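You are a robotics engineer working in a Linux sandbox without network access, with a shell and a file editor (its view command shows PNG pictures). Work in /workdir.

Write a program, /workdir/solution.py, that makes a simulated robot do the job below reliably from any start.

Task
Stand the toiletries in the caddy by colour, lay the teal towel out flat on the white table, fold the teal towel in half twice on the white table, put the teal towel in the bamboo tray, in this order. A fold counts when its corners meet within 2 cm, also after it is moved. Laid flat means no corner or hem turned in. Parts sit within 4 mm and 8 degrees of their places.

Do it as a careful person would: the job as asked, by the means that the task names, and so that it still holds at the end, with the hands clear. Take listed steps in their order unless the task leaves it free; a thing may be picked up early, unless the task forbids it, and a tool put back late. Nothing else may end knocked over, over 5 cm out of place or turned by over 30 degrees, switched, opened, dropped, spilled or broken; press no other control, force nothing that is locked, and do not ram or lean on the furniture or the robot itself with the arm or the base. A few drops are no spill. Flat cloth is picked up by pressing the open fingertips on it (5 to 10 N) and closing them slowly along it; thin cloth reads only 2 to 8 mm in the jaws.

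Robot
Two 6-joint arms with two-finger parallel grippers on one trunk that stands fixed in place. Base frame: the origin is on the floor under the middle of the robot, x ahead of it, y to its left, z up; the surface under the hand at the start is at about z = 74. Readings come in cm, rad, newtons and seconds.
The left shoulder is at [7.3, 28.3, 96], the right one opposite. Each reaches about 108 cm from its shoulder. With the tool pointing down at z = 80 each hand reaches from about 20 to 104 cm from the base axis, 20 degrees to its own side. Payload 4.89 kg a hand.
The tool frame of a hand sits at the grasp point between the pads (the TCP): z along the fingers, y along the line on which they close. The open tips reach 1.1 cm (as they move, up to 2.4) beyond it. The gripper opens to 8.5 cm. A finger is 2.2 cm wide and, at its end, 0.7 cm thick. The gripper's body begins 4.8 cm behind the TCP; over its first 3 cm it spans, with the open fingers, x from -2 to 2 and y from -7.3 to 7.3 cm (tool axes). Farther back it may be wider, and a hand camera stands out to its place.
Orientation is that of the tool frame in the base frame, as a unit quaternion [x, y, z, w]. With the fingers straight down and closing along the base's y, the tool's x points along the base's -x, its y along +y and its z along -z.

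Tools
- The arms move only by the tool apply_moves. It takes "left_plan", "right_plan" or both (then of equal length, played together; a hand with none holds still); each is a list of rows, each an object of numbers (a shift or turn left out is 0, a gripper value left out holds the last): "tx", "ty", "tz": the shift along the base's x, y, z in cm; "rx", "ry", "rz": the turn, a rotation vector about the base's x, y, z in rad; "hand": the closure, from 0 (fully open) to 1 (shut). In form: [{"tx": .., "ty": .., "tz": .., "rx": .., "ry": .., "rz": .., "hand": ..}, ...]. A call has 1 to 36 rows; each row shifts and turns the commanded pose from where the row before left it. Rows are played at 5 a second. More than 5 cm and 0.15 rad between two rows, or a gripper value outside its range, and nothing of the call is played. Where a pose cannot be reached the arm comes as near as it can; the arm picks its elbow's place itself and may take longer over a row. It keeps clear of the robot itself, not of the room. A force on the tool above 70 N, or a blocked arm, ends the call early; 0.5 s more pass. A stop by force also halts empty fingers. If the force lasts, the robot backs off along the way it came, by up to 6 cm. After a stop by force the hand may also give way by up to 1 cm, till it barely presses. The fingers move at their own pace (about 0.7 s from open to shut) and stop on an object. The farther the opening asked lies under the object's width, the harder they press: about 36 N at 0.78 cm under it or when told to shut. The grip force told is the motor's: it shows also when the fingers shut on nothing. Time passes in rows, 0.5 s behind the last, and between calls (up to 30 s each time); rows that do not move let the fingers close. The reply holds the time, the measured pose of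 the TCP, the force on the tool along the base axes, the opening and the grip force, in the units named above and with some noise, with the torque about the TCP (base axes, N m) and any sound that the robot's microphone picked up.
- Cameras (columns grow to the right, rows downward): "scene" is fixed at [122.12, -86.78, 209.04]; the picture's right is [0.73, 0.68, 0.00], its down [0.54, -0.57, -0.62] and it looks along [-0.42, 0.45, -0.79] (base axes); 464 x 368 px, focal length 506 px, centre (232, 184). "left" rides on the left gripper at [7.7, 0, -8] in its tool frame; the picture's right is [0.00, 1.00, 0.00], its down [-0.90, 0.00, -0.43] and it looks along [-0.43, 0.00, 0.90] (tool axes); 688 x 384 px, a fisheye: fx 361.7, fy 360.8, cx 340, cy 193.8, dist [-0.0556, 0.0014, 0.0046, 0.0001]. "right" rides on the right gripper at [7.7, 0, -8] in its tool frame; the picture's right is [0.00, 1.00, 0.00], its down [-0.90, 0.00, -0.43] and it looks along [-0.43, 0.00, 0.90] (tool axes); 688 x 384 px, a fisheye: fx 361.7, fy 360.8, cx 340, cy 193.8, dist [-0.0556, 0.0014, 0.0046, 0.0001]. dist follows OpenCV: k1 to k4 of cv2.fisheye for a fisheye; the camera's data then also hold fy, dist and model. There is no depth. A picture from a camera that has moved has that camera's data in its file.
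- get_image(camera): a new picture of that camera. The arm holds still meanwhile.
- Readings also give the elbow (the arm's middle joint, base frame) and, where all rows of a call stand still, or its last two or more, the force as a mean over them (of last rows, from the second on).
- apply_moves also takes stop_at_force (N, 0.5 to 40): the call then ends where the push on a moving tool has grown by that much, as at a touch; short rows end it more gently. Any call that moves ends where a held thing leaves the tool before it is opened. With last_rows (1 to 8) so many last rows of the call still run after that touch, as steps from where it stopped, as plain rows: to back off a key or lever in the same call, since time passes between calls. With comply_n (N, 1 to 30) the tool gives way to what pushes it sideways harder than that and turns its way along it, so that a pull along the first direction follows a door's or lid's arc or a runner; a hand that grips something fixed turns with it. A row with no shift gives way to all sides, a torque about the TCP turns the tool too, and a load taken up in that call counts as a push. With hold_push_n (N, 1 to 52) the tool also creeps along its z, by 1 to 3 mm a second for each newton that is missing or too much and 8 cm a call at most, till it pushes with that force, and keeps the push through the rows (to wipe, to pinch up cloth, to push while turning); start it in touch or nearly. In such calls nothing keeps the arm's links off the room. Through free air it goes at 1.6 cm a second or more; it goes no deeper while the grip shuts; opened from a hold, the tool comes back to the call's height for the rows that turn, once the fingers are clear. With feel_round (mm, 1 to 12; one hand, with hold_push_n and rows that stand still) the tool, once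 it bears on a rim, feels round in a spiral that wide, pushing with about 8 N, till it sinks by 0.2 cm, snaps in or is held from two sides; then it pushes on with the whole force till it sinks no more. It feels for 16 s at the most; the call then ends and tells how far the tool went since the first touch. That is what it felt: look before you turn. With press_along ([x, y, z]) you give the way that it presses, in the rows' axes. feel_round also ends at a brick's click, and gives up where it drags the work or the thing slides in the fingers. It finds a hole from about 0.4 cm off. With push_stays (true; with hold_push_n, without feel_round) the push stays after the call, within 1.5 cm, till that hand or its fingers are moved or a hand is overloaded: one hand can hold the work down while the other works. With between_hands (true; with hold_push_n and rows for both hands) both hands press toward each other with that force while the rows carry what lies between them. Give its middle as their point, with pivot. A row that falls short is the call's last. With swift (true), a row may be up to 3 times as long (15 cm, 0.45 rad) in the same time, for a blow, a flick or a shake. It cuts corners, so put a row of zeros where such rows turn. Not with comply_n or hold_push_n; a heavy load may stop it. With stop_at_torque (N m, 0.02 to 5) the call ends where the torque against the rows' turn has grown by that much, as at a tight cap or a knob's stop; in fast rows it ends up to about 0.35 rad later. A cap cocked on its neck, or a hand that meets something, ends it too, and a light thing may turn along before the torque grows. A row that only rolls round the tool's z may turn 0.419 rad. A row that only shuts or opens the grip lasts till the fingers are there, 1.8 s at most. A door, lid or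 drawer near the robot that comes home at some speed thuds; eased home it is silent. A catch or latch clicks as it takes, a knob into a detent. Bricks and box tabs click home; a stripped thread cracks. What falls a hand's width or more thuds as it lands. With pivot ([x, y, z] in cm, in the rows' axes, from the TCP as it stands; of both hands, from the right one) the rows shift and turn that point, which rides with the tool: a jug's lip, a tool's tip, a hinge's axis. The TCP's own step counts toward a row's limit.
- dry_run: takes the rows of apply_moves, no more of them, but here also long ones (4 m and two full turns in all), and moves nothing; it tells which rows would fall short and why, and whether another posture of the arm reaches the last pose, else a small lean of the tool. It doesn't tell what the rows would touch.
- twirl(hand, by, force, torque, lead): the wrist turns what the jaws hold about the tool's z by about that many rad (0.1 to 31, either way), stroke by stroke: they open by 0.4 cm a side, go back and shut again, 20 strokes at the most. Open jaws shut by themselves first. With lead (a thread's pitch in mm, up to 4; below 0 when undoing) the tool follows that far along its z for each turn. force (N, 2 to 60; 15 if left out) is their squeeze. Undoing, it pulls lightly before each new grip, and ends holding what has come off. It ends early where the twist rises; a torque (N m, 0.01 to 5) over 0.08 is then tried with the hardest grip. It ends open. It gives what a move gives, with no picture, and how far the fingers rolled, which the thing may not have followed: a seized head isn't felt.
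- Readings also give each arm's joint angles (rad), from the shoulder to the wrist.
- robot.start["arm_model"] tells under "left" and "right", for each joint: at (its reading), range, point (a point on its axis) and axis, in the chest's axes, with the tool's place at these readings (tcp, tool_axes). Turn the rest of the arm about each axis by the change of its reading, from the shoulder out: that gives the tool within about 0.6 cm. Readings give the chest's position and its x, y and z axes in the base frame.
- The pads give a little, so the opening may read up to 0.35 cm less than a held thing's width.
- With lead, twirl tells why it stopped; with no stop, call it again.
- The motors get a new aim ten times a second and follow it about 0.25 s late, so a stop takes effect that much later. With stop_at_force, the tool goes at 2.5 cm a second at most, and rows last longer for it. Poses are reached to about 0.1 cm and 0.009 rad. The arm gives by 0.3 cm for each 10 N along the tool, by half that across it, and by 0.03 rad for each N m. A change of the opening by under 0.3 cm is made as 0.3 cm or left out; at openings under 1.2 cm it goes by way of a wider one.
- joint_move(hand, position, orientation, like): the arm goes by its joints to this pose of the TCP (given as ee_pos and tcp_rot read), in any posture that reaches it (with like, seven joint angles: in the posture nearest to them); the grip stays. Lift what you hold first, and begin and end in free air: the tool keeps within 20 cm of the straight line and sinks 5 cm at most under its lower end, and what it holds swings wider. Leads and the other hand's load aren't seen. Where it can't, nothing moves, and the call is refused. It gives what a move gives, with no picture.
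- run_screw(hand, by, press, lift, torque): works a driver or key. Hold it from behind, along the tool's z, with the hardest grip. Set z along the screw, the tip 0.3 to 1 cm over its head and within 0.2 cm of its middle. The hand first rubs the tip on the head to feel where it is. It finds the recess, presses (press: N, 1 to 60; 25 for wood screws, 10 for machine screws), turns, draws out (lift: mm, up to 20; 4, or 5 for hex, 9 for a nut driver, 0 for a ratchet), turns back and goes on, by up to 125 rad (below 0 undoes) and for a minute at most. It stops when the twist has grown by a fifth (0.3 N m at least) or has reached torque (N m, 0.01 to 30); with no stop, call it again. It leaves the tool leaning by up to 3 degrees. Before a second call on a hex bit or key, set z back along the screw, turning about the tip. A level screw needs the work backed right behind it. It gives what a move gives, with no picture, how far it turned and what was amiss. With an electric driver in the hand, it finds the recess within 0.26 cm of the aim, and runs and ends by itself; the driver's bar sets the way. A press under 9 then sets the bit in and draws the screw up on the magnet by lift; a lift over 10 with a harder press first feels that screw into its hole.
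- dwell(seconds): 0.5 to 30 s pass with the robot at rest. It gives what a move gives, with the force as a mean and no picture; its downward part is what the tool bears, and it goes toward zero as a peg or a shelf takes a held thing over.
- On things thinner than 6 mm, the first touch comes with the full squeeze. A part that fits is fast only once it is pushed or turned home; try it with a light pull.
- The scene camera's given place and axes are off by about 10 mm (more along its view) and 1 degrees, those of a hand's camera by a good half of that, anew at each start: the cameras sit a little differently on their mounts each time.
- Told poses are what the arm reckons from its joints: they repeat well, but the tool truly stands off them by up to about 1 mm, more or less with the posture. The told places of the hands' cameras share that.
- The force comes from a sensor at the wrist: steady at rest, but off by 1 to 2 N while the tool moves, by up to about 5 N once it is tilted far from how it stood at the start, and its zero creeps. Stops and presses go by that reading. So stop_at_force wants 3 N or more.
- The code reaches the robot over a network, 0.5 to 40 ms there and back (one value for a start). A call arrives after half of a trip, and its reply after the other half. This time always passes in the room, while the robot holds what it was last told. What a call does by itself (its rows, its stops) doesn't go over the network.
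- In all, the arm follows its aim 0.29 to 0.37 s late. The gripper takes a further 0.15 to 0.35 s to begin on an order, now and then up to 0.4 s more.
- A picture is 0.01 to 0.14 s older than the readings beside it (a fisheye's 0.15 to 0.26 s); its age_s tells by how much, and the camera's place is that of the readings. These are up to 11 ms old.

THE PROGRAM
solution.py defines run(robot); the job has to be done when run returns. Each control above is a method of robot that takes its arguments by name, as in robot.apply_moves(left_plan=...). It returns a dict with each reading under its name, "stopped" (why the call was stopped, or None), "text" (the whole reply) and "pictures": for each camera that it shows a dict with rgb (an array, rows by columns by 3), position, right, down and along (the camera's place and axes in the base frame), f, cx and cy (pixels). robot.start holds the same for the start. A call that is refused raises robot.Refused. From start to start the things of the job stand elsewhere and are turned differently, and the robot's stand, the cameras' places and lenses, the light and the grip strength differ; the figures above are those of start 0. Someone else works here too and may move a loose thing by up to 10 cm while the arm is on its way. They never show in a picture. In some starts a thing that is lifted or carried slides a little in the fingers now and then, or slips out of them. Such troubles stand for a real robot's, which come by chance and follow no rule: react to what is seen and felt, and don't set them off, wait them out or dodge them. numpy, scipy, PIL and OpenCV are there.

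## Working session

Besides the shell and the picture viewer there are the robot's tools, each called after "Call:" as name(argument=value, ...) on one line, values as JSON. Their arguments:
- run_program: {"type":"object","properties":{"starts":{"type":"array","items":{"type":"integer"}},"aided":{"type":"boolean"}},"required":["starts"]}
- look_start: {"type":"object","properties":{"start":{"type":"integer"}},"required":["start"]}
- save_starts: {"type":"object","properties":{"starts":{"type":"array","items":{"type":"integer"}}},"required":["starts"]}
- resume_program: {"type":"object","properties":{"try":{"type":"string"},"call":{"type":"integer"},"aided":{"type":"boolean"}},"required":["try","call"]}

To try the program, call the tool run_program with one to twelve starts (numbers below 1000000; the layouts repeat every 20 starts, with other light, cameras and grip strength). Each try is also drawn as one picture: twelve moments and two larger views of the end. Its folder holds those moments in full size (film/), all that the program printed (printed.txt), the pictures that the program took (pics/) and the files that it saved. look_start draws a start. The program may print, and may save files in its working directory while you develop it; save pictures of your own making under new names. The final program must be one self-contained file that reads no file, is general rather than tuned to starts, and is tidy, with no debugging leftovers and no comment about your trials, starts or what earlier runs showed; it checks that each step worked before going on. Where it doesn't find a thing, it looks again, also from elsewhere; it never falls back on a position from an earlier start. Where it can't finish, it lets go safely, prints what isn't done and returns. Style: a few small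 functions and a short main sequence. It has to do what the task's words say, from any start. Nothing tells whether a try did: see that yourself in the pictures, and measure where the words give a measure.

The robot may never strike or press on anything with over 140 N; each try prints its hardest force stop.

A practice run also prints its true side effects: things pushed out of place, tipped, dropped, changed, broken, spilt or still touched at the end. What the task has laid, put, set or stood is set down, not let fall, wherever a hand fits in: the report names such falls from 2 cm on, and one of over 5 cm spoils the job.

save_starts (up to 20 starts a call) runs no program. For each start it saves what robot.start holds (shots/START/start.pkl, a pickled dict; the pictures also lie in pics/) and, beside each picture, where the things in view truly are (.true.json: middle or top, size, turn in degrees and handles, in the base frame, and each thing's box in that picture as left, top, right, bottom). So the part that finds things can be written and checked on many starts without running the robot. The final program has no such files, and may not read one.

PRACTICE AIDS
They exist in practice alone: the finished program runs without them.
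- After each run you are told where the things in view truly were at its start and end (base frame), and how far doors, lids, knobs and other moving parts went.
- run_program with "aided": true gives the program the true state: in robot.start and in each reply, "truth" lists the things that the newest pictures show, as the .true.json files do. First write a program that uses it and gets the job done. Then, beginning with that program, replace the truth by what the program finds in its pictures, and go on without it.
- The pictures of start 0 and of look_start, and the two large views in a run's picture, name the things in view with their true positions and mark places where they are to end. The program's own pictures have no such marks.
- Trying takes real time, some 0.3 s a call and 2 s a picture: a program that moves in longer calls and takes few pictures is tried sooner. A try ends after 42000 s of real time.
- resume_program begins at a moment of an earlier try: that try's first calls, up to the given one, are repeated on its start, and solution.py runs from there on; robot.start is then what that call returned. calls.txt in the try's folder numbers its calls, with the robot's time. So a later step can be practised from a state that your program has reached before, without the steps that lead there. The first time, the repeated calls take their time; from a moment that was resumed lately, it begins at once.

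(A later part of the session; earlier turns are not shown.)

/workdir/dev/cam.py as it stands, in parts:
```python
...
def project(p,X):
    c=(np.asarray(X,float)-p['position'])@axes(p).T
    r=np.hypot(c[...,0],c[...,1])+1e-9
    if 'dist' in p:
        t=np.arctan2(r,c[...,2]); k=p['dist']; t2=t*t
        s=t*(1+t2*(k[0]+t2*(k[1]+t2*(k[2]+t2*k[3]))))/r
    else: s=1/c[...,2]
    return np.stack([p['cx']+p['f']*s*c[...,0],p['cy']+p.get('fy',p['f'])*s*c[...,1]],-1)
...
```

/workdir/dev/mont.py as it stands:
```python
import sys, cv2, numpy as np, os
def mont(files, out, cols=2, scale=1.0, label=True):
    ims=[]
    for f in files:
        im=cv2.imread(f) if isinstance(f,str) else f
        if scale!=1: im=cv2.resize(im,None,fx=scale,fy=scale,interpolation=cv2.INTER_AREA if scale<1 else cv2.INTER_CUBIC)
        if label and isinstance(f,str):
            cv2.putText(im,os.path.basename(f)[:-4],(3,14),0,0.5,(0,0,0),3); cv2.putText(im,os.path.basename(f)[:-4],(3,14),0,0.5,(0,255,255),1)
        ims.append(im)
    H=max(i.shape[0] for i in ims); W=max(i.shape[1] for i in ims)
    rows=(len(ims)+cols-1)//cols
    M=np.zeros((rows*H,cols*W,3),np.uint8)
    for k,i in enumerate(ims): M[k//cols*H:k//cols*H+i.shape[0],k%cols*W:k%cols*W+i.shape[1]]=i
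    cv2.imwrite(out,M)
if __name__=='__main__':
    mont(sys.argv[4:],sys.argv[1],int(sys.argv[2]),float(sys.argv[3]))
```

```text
 [74.0, 77.6]}, {'name': 'shampoo miniature', 'centre': [56.0, 31.4, 79.0], 'size': [3.6, 3.6, 10.0], 'yaw': -55.0, 'tilt': 0, 'foot_top_z': [74.0, 84.0]}, {'name': 'shower gel miniature', 'centre': [67.6, 39.0, 78.6], 'size': [3.2, 3.2, 9.2], 'yaw': 170.0, 'tilt': 0, 'foot_top_z': [74.0, 83.2]}, {'name': 'lotion miniature', 'centre': [56.3, 41.3, 78.4], 'size': [3.0, 3.0, 8.8], 'yaw': 75.0, 'tilt': 0, 'foot_top_z': [74.0, 82.8]}, {'name': 'after-sun miniature', 'centre': [56.5, 21.2, 78.2], 'size': [2.8, 2.8, 8.4], 'yaw': 27.0, 'tilt': 0, 'foot_top_z': [74.0, 82.4]}, {'name': 'wrapped soap', 'centre': [62.9, 25.0, 77.3], 'size': [2.2, 4.8, 6.6], 'yaw': 135.0, 'tilt': 0, 'foot_top_z': [74.0, 80.6]}, {'name': 'teal towel', 'centre': [43.8, -6.0, 75.9], 'corners': [[56.1, -5.7, 76.0], [42.8, 5.7, 74.6], [29.7, -15.5, 74.4], [37.5, -17.7, 74.3]], 'top_z': 79.3, 'own_corners': [[42.8, 5.7, 74.6], [36.5, -2.3, 74.8], [29.7, -15.5, 74.4], [46.7, 2.1, 79.3]], 'lies_open': 0.3}, {'name': 'white table', 'top': [60.0, 0.0, 74.0], 'size': [118.0, 68.0], 'yaw': -90.0}, {'name': 'bamboo tray', 'top': [45.0, -37.5, 74.5], 'size': [20.6, 27.6], 'yaw': -90.0}, {'name': 'round vase', 'centre': [85.0, 45.0, 81.6], 'size': [11.0, 10.8, 15.2], 'yaw': -90.0, 'tilt': 0, 'foot_top_z': [74.0, 89.2]}], 'pictures': {}}
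cal left [ 42.48  46.2  104.7    0.     0.44] None [ 42.42  46.21 104.64   0.     0.44]
cal left [34.93 48.09 90.65  2.    0.2 ] None [35.   48.06 90.59  2.    0.2 ]
cal left [40.92 46.2  89.78  0.    0.44] None [40.87 46.21 89.83  0.    0.44]
cal left [34.96 47.07 92.69 -0.8   0.  ] None [35.   47.02 92.62 -0.81 -0.  ]
cal left [33.67 41.54 89.78 -2.    0.44] None [33.6  41.51 89.81 -2.    0.44]
shampoo miniature left [56.11 31.4  90.31  0.    0.  ] None [56.1  31.45 90.37 -0.    0.  ]
shower gel miniature left [67.71 39.   89.91  0.    0.  ] None [67.72 38.99 89.88 -0.    0.  ]
lotion miniature left [61.22 41.3  88.59  0.    0.44] None [61.22 41.3  88.56 -0.    0.44]
after-sun miniature left [56.61 21.2  89.51  0.    0.  ] None [56.62 21.17 89.53 -0.   -0.  ]
wrapped soap left [67.82 25.   87.49  0.    0.44] None [67.87 25.08 87.55 -0.    0.44]
cal right [ 33.83  30.01 106.13   1.45  -0.3 ] None [ 33.86  30.   106.17   1.45  -0.3 ]
cal right [39.53 39.81 94.07  2.1  -0.3 ] None [39.52 39.81 94.05  2.1  -0.3 ]
cal right [38.96 41.28 96.74 -1.    0.44] None [38.9  41.3  96.69 -1.    0.43]
cal right [35.46 34.56 97.4  -1.6   0.7 ] None [35.47 34.66 97.37 -1.6   0.7 ]

start 9: the program ran to its end; ended at 47 s after 36 calls; force stops 0; side effects: none; picture: runs/006_start9/film.png
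truly, at the start (base frame, cm): caddy middle [35.2, 35.1, 75.8], turned 106.0 degrees; shampoo miniature middle [63.5, 26.8, 79.0], turned -115.0 degrees; shower gel miniature middle [47.3, 28.2, 78.6], turned -176.0 degrees; lotion miniature middle [65.3, 3.9, 78.4], turned -140.0 degrees; after-sun miniature middle [42.8, 18.2, 78.2], turned -154.0 degrees; wrapped soap middle [63.3, 33.5, 77.3], turned -149.0 degrees; teal towel middle [46.4, -16.4, 76.1], its own corners [[43.0, -6.1, 74.5], [38.8, -16.0, 74.4], [35.8, -27.0, 74.7], [47.7, -9.1, 79.5]], 27% lying open; white table top [60.0, -10.0, 74.0], turned -90.0 degrees; bamboo tray top [45.0, -47.5, 74.5], turned -90.0 degrees; round vase middle [85.0, 35.0, 81.6], turned -90.0 degrees
truly, at the end (base frame, cm): caddy middle [35.2, 35.1, 75.8], turned 106.0 degrees; shampoo miniature middle [63.5, 26.8, 79.0], turned -115.0 degrees; shower gel miniature middle [47.3, 28.2, 78.6], turned -176.0 degrees; lotion miniature middle [65.3, 3.9, 78.4], turned -140.0 degrees; after-sun miniature middle [42.8, 18.2, 78.2], turned -154.0 degrees; wrapped soap middle [63.3, 33.5, 77.3], turned -149.0 degrees; teal towel middle [46.4, -16.4, 76.1], its own corners [[43.0, -6.1, 74.5], [38.8, -16.0, 74.4], [35.8, -27.0, 74.7], [47.7, -9.1, 79.5]], 27% lying open; white table top [60.0, -10.0, 74.0], turned -90.0 degrees; bamboo tray top [45.0, -47.5, 74.5], turned -90.0 degrees; round vase middle [85.0, 35.0, 81.6], turned -90.0 degrees
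5, 26.8, 79.0], 'size': [3.6, 3.6, 10.0], 'yaw': -115.0, 'tilt': 0, 'foot_top_z': [74.0, 84.0]}, {'name': 'shower gel miniature', 'centre': [47.3, 28.2, 78.6], 'size': [3.2, 3.2, 9.2], 'yaw': -176.0, 'tilt': 0, 'foot_top_z': [74.0, 83.2]}, {'name': 'lotion miniature', 'centre': [65.3, 3.9, 78.4], 'size': [3.0, 3.0, 8.8], 'yaw': -140.0, 'tilt': 0, 'foot_top_z': [74.0, 82.8]}, {'name': 'after-sun miniature', 'centre': [42.8, 18.2, 78.2], 'size': [2.8, 2.8, 8.4], 'yaw': -154.0, 'tilt': 0, 'foot_top_z': [74.0, 82.4]}, {'name': 'wrapped soap', 'centre': [63.3, 33.5, 77.3], 'size': [2.2, 4.8, 6.6], 'yaw': -149.0, 'tilt': 0, 'foot_top_z': [74.0, 80.6]}, {'name': 'teal towel', 'centre': [46.4, -16.4, 76.1], 'corners': [[55.7, -10.4, 75.5], [43.0, -6.1, 74.5], [35.8, -27.0, 74.7], [52.0, -25.0, 74.3]], 'top_z': 81.7, 'own_corners': [[43.0, -6.1, 74.5], [38.8, -16.0, 74.4], [35.8, -27.0, 74.7], [47.7, -9.1, 79.5]], 'lies_open': 0.27}, {'name': 'white table', 'top': [60.0, -10.0, 74.0], 'size': [118.0, 68.0], 'yaw': -90.0}, {'name': 'bamboo tray', 'top': [45.0, -47.5, 74.5], 'size': [20.6, 27.6], 'yaw': -90.0}, {'name': 'round vase', 'centre': [85.0, 35.0, 81.6], 'size': [11.0, 10.8, 15.2], 'yaw': -90.0, 'tilt': 0, 'foot_top_z': [74.0, 89.2]}], 'pictures': {}}
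cal left [ 41.88  35.1  104.7    0.     0.44] None [ 41.92  35.13 104.71   0.     0.44]
cal left [34.33 36.99 90.65  2.    0.2 ] None [34.32 36.95 90.66  2.    0.2 ]
cal left [40.32 35.1  89.78  0.    0.44] None [40.33 35.09 89.77  0.    0.44]
cal left [34.36 35.97 92.69 -0.8   0.  ] None [34.4  35.95 92.66 -0.8  -0.  ]
cal left [33.07 30.44 89.78 -2.    0.44] None [33.09 30.47 89.81 -2.    0.45]
shampoo miniature left [63.61 26.8  90.31  0.    0.  ] None [63.58 26.8  90.33  0.   -0.  ]
shower gel miniature left [47.41 28.2  89.91  0.    0.  ] None [47.42 28.18 89.96 -0.   -0.  ]
lotion miniature left [70.22  3.9  88.59  0.    0.44] None [ 7.022e+01  3.850e+00  8.853e+01 -1.000e-02  4.400e-01]
after-sun miniature left [42.91 18.2  89.51  0.    0.  ] None [42.89 18.21 89.5  -0.    0.  ]
wrapped soap left [68.22 33.5  87.49  0.    0.44] None [68.28 33.6  87.5  -0.    0.44]
cal right [ 34.34  28.   109.68   1.45   0.  ] None [3.4280e+01 2.8030e+01 1.0967e+02 1.4500e+00 1.0000e-02]
cal right [35.42 27.71 94.07  1.6  -0.3 ] None [35.43 27.75 94.14  1.59 -0.3 ]
cal right [39.48 31.11 96.74 -0.75  0.44] None [39.59 30.96 96.74 -0.75  0.44]
cal right [34.86 23.46 97.4  -1.6   0.7 ] None [34.92 23.55 97.29 -1.61  0.7 ]

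start 10: the program ran to its end; ended at 50 s after 36 calls; force stops 0; side effects: none; picture: runs/006_start10/film.png
truly, at the start (base frame, cm): caddy middle [32.8, 34.5, 75.8], turned -57.0 degrees; shampoo miniature middle [49.3, 25.9, 79.0], turned 122.0 degrees; shower gel miniature middle [60.6, 50.1, 78.6], turned 114.0 degrees; lotion miniature middle [60.3, 26.2, 78.4], turned 161.0 degrees; after-sun miniature middle [46.0, 46.9, 78.2], turned -12.0 degrees; wrapped soap middle [51.9, 41.5, 77.3], turned 118.0 degrees; teal towel middle [41.7, -12.1, 76.2], its own corners [[33.9, -3.4, 74.5], [34.6, -14.9, 74.3], [37.7, -26.2, 76.3], [36.6, -3.6, 78.3]], 28% lying open; white table top [55.0, 0.0, 74.0], turned -90.0 degrees; bamboo tray top [40.0, -37.5, 74.5], turned -90.0 degrees; round vase middle [80.0, 45.0, 81.6], turned -90.0 degrees
truly, at the end (base frame, cm): caddy middle [32.8, 34.5, 75.8], turned -57.0 degrees; shampoo miniature middle [49.3, 25.9, 79.0], turned 122.0 degrees; shower gel miniature middle [60.6, 50.1, 78.6], turned 114.0 degrees; lotion miniature middle [60.3, 26.2, 78.4], turned 161.0 degrees; after-sun miniature middle [46.0, 46.9, 78.2], turned -12.0 degrees; wrapped soap middle [51.9, 41.5, 77.3], turned 118.0 degrees; teal towel middle [41.7, -12.1, 76.2], its own corners [[33.9, -3.4, 74.5], [34.6, -14.9, 74.3], [37.7, -26.2, 76.3], [36.6, -3.6, 78.3]], 28% lying open; white table top [55.0, 0.0, 74.0], turned -90.0 degrees; bamboo tray top [40.0, -37.5, 74.5], turned -90.0 degrees; round vase middle [80.0, 45.0, 81.6], turned -90.0 degrees
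': [49.3, 25.9, 79.0], 'size': [3.6, 3.6, 10.0], 'yaw': 122.0, 'tilt': 0, 'foot_top_z': [74.0, 84.0]}, {'name': 'shower gel miniature', 'centre': [60.6, 50.1, 78.6], 'size': [3.2, 3.2, 9.2], 'yaw': 114.0, 'tilt': 0, 'foot_top_z': [74.0, 83.2]}, {'name': 'lotion miniature', 'centre': [60.3, 26.2, 78.4], 'size': [3.0, 3.0, 8.8], 'yaw': 161.0, 'tilt': 0, 'foot_top_z': [74.0, 82.8]}, {'name': 'after-sun miniature', 'centre': [46.0, 46.9, 78.2], 'size': [2.8, 2.8, 8.4], 'yaw': -12.0, 'tilt': 0, 'foot_top_z': [74.0, 82.4]}, {'name': 'wrapped soap', 'centre': [51.9, 41.5, 77.3], 'size': [2.2, 4.8, 6.6], 'yaw': 118.0, 'tilt': 0, 'foot_top_z': [74.0, 80.6]}, {'name': 'teal towel', 'centre': [41.7, -12.1, 76.2], 'corners': [[45.8, -24.3, 74.3], [49.1, -3.8, 75.6], [33.9, -3.4, 74.5], [37.7, -26.2, 76.3]], 'top_z': 79.2, 'own_corners': [[33.9, -3.4, 74.5], [34.6, -14.9, 74.3], [37.7, -26.2, 76.3], [36.6, -3.6, 78.3]], 'lies_open': 0.28}, {'name': 'white table', 'top': [55.0, 0.0, 74.0], 'size': [118.0, 68.0], 'yaw': -90.0}, {'name': 'bamboo tray', 'top': [40.0, -37.5, 74.5], 'size': [20.6, 27.6], 'yaw': -90.0}, {'name': 'round vase', 'centre': [80.0, 45.0, 81.6], 'size': [11.0, 10.8, 15.2], 'yaw': -90.0, 'tilt': 0, 'foot_top_z': [74.0, 89.2]}], 'pictures': {}}
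cal left [ 39.48  34.5  104.7    0.     0.44] None [ 39.62  34.38 104.7   -0.     0.44]
cal left [31.89 39.54 89.78  1.75  0.44] None [31.8  39.58 89.76  1.75  0.44]
cal left [37.92 34.5  89.78  0.    0.44] None [37.93 34.52 89.75 -0.    0.44]
cal left [31.96 35.37 92.69 -0.8   0.  ] None [31.96 35.32 92.68 -0.8  -0.  ]
cal left [30.67 29.84 89.78 -2.    0.44] None [30.61 29.83 89.79 -2.    0.44]
shampoo miniature left [49.41 25.9  90.31  0.    0.  ] None [49.43 25.9  90.27  0.    0.  ]
shower gel miniature left [60.71 50.1  89.91  0.    0.  ] None [60.7  50.12 90.01 -0.    0.  ]
lotion miniature left [65.22 26.2  88.59  0.    0.44] None [ 6.525e+01  2.614e+01  8.854e+01 -1.000e-02  4.400e-01]
after-sun miniature left [46.11 46.9  89.51  0.    0.  ] None [46.03 46.93 89.52 -0.   -0.  ]
wrapped soap left [56.82 41.5  87.49  0.    0.44] None [56.84 41.53 87.51 -0.    0.44]
cal right [ 33.72  27.41 109.68   1.7    0.  ] None [3.3650e+01 2.7460e+01 1.0968e+02 1.7000e+00 1.0000e-02]
cal right [33.02 27.11 94.07  1.6  -0.3 ] None [33.1  27.05 94.13  1.6  -0.3 ]
cal right [37.93 31.7  96.74 -0.5   0.44] None [37.89 31.7  96.72 -0.5   0.44]
cal right [32.46 22.86 97.4  -1.6   0.7 ] None [32.47 22.81 97.39 -1.6   0.7 ]

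start 11: the program ran to its end; ended at 50 s after 36 calls; force stops 0; side effects: none; picture: runs/006_start11/film.png
truly, at the start (base frame, cm): caddy middle [51.3, 38.1, 75.8], turned -1.0 degrees; shampoo miniature middle [61.9, 16.0, 79.0], turned -43.0 degrees; shower gel miniature middle [37.5, 20.9, 78.6], turned 82.0 degrees; lotion miniature middle [48.3, 48.9, 78.4], turned -52.0 degrees; after-sun miniature middle [76.3, 20.7, 78.2], turned -132.0 degrees; wrapped soap middle [80.5, 28.3, 77.3], turned 108.0 degrees; teal towel middle [49.0, -15.5, 76.2], its own corners [[43.5, -5.3, 74.5], [41.3, -16.5, 74.4], [41.2, -29.1, 74.6], [47.7, -8.2, 76.8]], 28% lying open; white table top [65.0, -5.0, 74.0], turned -90.0 degrees; bamboo tray top [50.0, -42.5, 74.5], turned -90.0 degrees; bamboo tray middle [50.0, -42.5, 75.2], turned -90.0 degrees
truly, at the end (base frame, cm): caddy middle [51.3, 38.1, 75.8], turned -1.0 degrees; shampoo miniature middle [61.9, 16.0, 79.0], turned -43.0 degrees; shower gel miniature middle [37.5, 20.9, 78.6], turned 82.0 degrees; lotion miniature middle [48.3, 48.9, 78.4], turned -52.0 degrees; after-sun miniature middle [76.3, 20.7, 78.2], turned -132.0 degrees; wrapped soap middle [80.5, 28.3, 77.3], turned 108.0 degrees; teal towel middle [49.0, -15.5, 76.2], its own corners [[43.5, -5.3, 74.5], [41.3, -16.5, 74.4], [41.2, -29.1, 74.6], [47.7, -8.2, 76.8]], 28% lying open; white table top [65.0, -5.0, 74.0], turned -90.0 degrees; bamboo tray top [50.0, -42.5, 74.5], turned -90.0 degrees; round vase middle [90.0, 40.0, 81.6], turned -90.0 degrees
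poo miniature', 'centre': [61.9, 16.0, 79.0], 'size': [3.6, 3.6, 10.0], 'yaw': -43.0, 'tilt': 0, 'foot_top_z': [74.0, 84.0]}, {'name': 'shower gel miniature', 'centre': [37.5, 20.9, 78.6], 'size': [3.2, 3.2, 9.2], 'yaw': 82.0, 'tilt': 0, 'foot_top_z': [74.0, 83.2]}, {'name': 'lotion miniature', 'centre': [48.3, 48.9, 78.4], 'size': [3.0, 3.0, 8.8], 'yaw': -52.0, 'tilt': 0, 'foot_top_z': [74.0, 82.8]}, {'name': 'after-sun miniature', 'centre': [76.3, 20.7, 78.2], 'size': [2.8, 2.8, 8.4], 'yaw': -132.0, 'tilt': 0, 'foot_top_z': [74.0, 82.4]}, {'name': 'wrapped soap', 'centre': [80.5, 28.3, 77.3], 'size': [2.2, 4.8, 6.6], 'yaw': 108.0, 'tilt': 0, 'foot_top_z': [74.0, 80.6]}, {'name': 'teal towel', 'centre': [49.0, -15.5, 76.2], 'corners': [[58.2, -8.9, 74.8], [43.5, -5.3, 74.5], [41.2, -29.1, 74.6], [49.9, -28.5, 74.6]], 'top_z': 80.2, 'own_corners': [[43.5, -5.3, 74.5], [41.3, -16.5, 74.4], [41.2, -29.1, 74.6], [47.7, -8.2, 76.8]], 'lies_open': 0.28}, {'name': 'white table', 'top': [65.0, -5.0, 74.0], 'size': [118.0, 68.0], 'yaw': -90.0}, {'name': 'bamboo tray', 'top': [50.0, -42.5, 74.5], 'size': [20.6, 27.6], 'yaw': -90.0}, {'name': 'bamboo tray', 'centre': [50.0, -42.5, 75.2], 'size': [22.0, 29.0, 2.4], 'yaw': -90.0, 'tilt': 0, 'foot_top_z': [74.0, 76.4]}], 'pictures': {}}
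cal left [ 57.98  38.1  104.7    0.     0.44] None [ 57.95  38.09 104.75   0.     0.44]
cal left [47.19 41.17 89.78  2.5   0.44] None [47.22 41.14 89.69  2.5   0.44]
cal left [56.42 38.1  89.78  0.    0.44] None [56.47 38.13 89.85 -0.    0.44]
cal left [50.46 38.97 92.69 -0.8   0.  ] None [50.4  38.91 92.68 -0.8   0.  ]
cal left [49.17 33.44 89.78 -2.    0.44] None [49.15 33.53 89.82 -2.    0.45]
shampoo miniature left [62.01 16.   90.31  0.    0.  ] None [62.09 15.96 90.23  0.    0.  ]
shower gel miniature left [37.61 20.9  89.91  0.    0.  ] None [37.53 20.91 89.87  0.    0.  ]
lotion miniature left [52.62 46.54 88.59 -0.5   0.44] None [52.63 46.54 88.71 -0.5   0.44]
after-sun miniature left [76.41 20.7  89.51  0.    0.  ] None [7.642e+01 2.068e+01 8.950e+01 0.000e+00 1.000e-02]
wrapped soap left [82.86 28.3  88.36  0.    0.2 ] None [82.85 28.29 88.33 -0.    0.2 ]
cal right [ 45.39  22.9  106.13   1.2   -0.3 ] None [ 45.31  22.91 106.15   1.2   -0.3 ]
cal right [49.68 30.88 94.07  1.35 -0.3 ] None [49.73 30.92 94.03  1.35 -0.3 ]
cal right [51.71 32.27 96.74 -1.5   0.44] None [51.78 32.14 96.74 -1.5   0.44]
cal right [50.96 26.46 97.4  -1.6   0.7 ] None [50.88 26.55 97.41 -1.6   0.7 ]
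```

```bash
cd /workdir
ls runs/006_start0/pics/*.png | xargs -n1 basename | tr '\n' ' '; python3 dev/mont.py dev/m.png 3 0.8 $(for i in 1 2 3 5 6 7 8 9 10 11 4 0; do ls runs/006_start$i/pics/*_left.png | sed -n 2p; done)
```

```text
000_left.png 000_right.png 000_scene.png 003_left.png 004_right.png 006_left.png 007_scene.png 009_left.png 012_left.png 014_left.png 017_left.png 019_left.png 022_left.png 024_left.png 026_left.png 029_left.png 031_left.png 035_right.png 037_right.png 040_right.png 042_right.png 
```

View /workdir/dev/m.png

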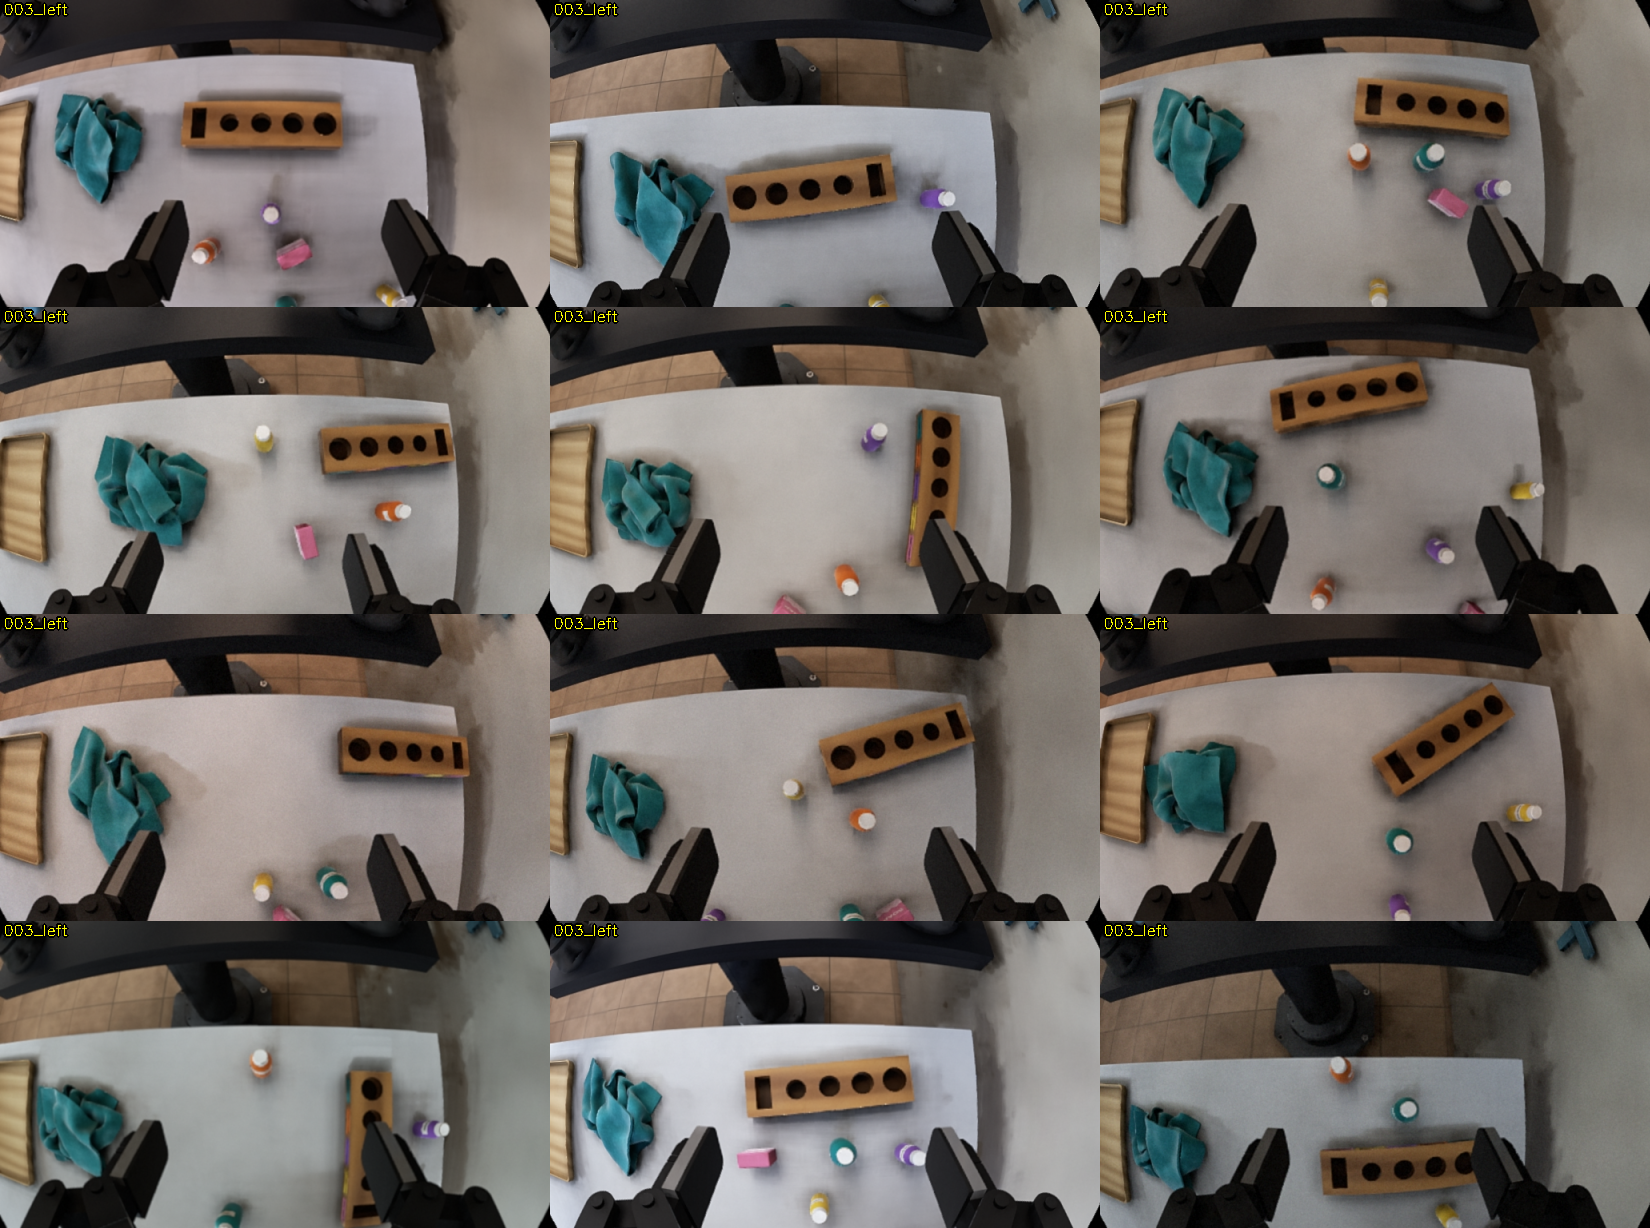

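```bash
cd /workdir && cat > dev/data.py <<'EOF'
import glob, json, numpy as np, cv2
def load(path):
    d=json.load(open(path[:-4]+'.json')); d={k:(np.array(v) if isinstance(v,list) else v) for k,v in d.items()}
    d['rgb']=cv2.imread(path)[:,:,::-1].copy(); return d
def truth(i):
    T={}
    for c in ('scene','left','right'):
        for t in json.load(open(f'/workdir/shots/{i%20}/pics/000_{c}.true.json'))['things']: T.setdefault(t['name'],{}).update(t)
    return T
def pics(run,i,cam=''): return sorted(glob.glob(f'/workdir/runs/{run}_start{i}/pics/*{cam}.png'))
NAMES={'teal':'shampoo miniature','orange':'shower gel miniature','purple':'lotion miniature','yellow':'after-sun miniature','pink':'wrapped soap'}
EOF
cd dev && python3 - <<'EOF'
from data import *
from cam import project
np.set_printoptions(precision=2,suppress=True,linewidth=200)
def wb(rgb):
    f=rgb.astype(np.float32); s=f[::4,::4].reshape(-1,3); mx,mn=s.max(1),s.min(1)
    g=s[(mx-mn<0.25*mx)&(mx>60)]; g=g[g.sum(1)>=np.median(g.sum(1))]
    return f/np.median(g,0), np.median(g,0)
S={}
for i in range(12):
    T=truth(i); fs=pics('006',i,'left'); ws=[]
    for k,f in enumerate(fs):
        p=load(f); im,w=wb(p['rgb']); ws.append(w); hsv=cv2.cvtColor(cv2.GaussianBlur(im,(0,0),1),cv2.COLOR_RGB2HSV)
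        def add(n,pts):
            uv=project(p,pts).round().astype(int); ok=(uv[:,0]>30)&(uv[:,0]<660)&(uv[:,1]>0)&(uv[:,1]<235)
            v=hsv[uv[ok,1],uv[ok,0]]; S.setdefault(n,[]).append(v)
        r=np.random.default_rng(0).uniform(-1,1,(100,3))
        for c,n in NAMES.items(): add(c,np.array(T[n]['centre'])+r*[.6,.6,2.5]-[0,0,1])
        c=T['caddy']; a=np.radians(c['yaw']); u=np.array([np.cos(a),np.sin(a),0]); v=np.array([-u[1],u[0],0])
        add('wood',np.array(c['centre'])+[0,0,1.8]+r[:,:1]*12*u+np.sign(r[:,1:2])*2.8*v)
        add('hole',np.array(c['centre'])+[0,0,1.8]+np.round(r[:,:1]*2)*5*u+r[:,1:2]*.6*v)
        add('towel',np.array(T['teal towel']['centre'])+r*[4,6,0])
        tb=np.array(T['white table']['top']); add('tray',tb+[-15,-37.5,.5]+r*[13,10,0]); add('vase',tb+[25,45,6]+r*3); add('table',tb+[5,-5,0]+r*[20,10,0])
    if i<4: print(np.array(ws).round().astype(int).tolist())
for n,v in S.items():
    v=np.vstack(v)
    if n in NAMES: v=v[v[:,1]>0.3]
    if n=='orange': v[:,0]=(v[:,0]+180)%360-180
    if len(v): print(n,len(v),*[np.percentile(v[:,k],[2,10,50,90,98]) for k in range(3)])
EOF
cd ..; python3 - <<'EOF'
import sys; sys.path.insert(0,'dev')
from data import *
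from mont import mont
ims=[]
for i in (1,5,9):
    for f in pics('006',i,'left')[-5:]: ims.append(cv2.imread(f)[40:260,250:430])
mont(ims,'dev/m.png',5,1.7)
EOF
```

```text
[[130, 132, 133], [134, 138, 142], [140, 143, 147], [135, 139, 142], [141, 146, 149], [151, 155, 158], [145, 148, 151], [133, 137, 141], [139, 143, 147], [143, 147, 151], [128, 132, 135], [136, 139, 142], [113, 116, 117]]
[[165, 156, 158], [171, 162, 164], [163, 155, 157], [176, 168, 172], [151, 145, 150], [161, 154, 158], [172, 164, 168], [177, 170, 175], [164, 157, 162], [168, 160, 164], [166, 157, 160], [151, 143, 148], [162, 153, 157]]
[[152, 152, 155], [164, 166, 172], [167, 169, 176], [154, 156, 161], [171, 172, 178], [165, 167, 173], [165, 166, 172], [157, 159, 165], [157, 159, 165], [147, 148, 154], [157, 159, 166], [150, 151, 157], [159, 161, 168]]
[[152, 147, 142], [155, 149, 144], [158, 152, 147], [153, 146, 142], [141, 136, 134], [150, 144, 140], [159, 153, 149], [156, 150, 146], [163, 156, 151], [168, 161, 156], [138, 133, 130], [150, 144, 139], [163, 155, 150]]
teal 5014 [165.86 170.24 175.86 184.18 186.6 ] [0.36 0.59 0.76 0.83 0.87] [0.23 0.27 0.43 0.6  0.69]
orange 4576 [17.09 18.95 20.97 22.72 24.52] [0.33 0.51 0.82 0.89 0.92] [0.5  0.57 0.81 1.05 1.16]
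purple 3985 [263.34 265.8  271.3  285.09 291.39] [0.32 0.43 0.52 0.56 0.6 ] [0.33 0.41 0.66 0.92 1.03]
yellow 4431 [38.29 40.5  43.35 47.15 49.09] [0.33 0.45 0.72 0.8  0.84] [0.5  0.58 0.85 1.14 1.27]
pink 5377 [329.79 334.69 341.99 348.43 352.2 ] [0.31 0.36 0.48 0.54 0.63] [0.42 0.54 0.89 1.08 1.13]
wood 8450 [23.86 27.95 30.03 31.69 33.05] [0.22 0.5  0.57 0.61 0.75] [0.23 0.64 0.84 0.96 1.03]
hole 8580 [ 6.27 11.37 18.44 27.3  36.71] [0.48 0.59 0.75 0.86 0.92] [0.02 0.03 0.07 0.24 0.68]
towel 3860 [174.87 180.44 185.97 188.79 190.89] [0.34 0.43 0.64 0.76 0.85] [0.08 0.27 0.66 0.87 1.01]
tray 251 [31.65 33.08 35.46 38.39 40.08] [0.28 0.31 0.37 0.54 0.59] [0.29 0.37 0.89 1.11 1.17]
vase 55 [217.87 218.6  219.95 224.25 227.1 ] [0.03 0.65 0.86 0.9  0.92] [0.18 0.3  0.41 0.57 1.07]
table 2242 [ 17.2   37.13 188.16 238.79 319.58] [0.   0.   0.02 0.69 0.82] [0.07 0.39 1.01 1.11 1.17]
```

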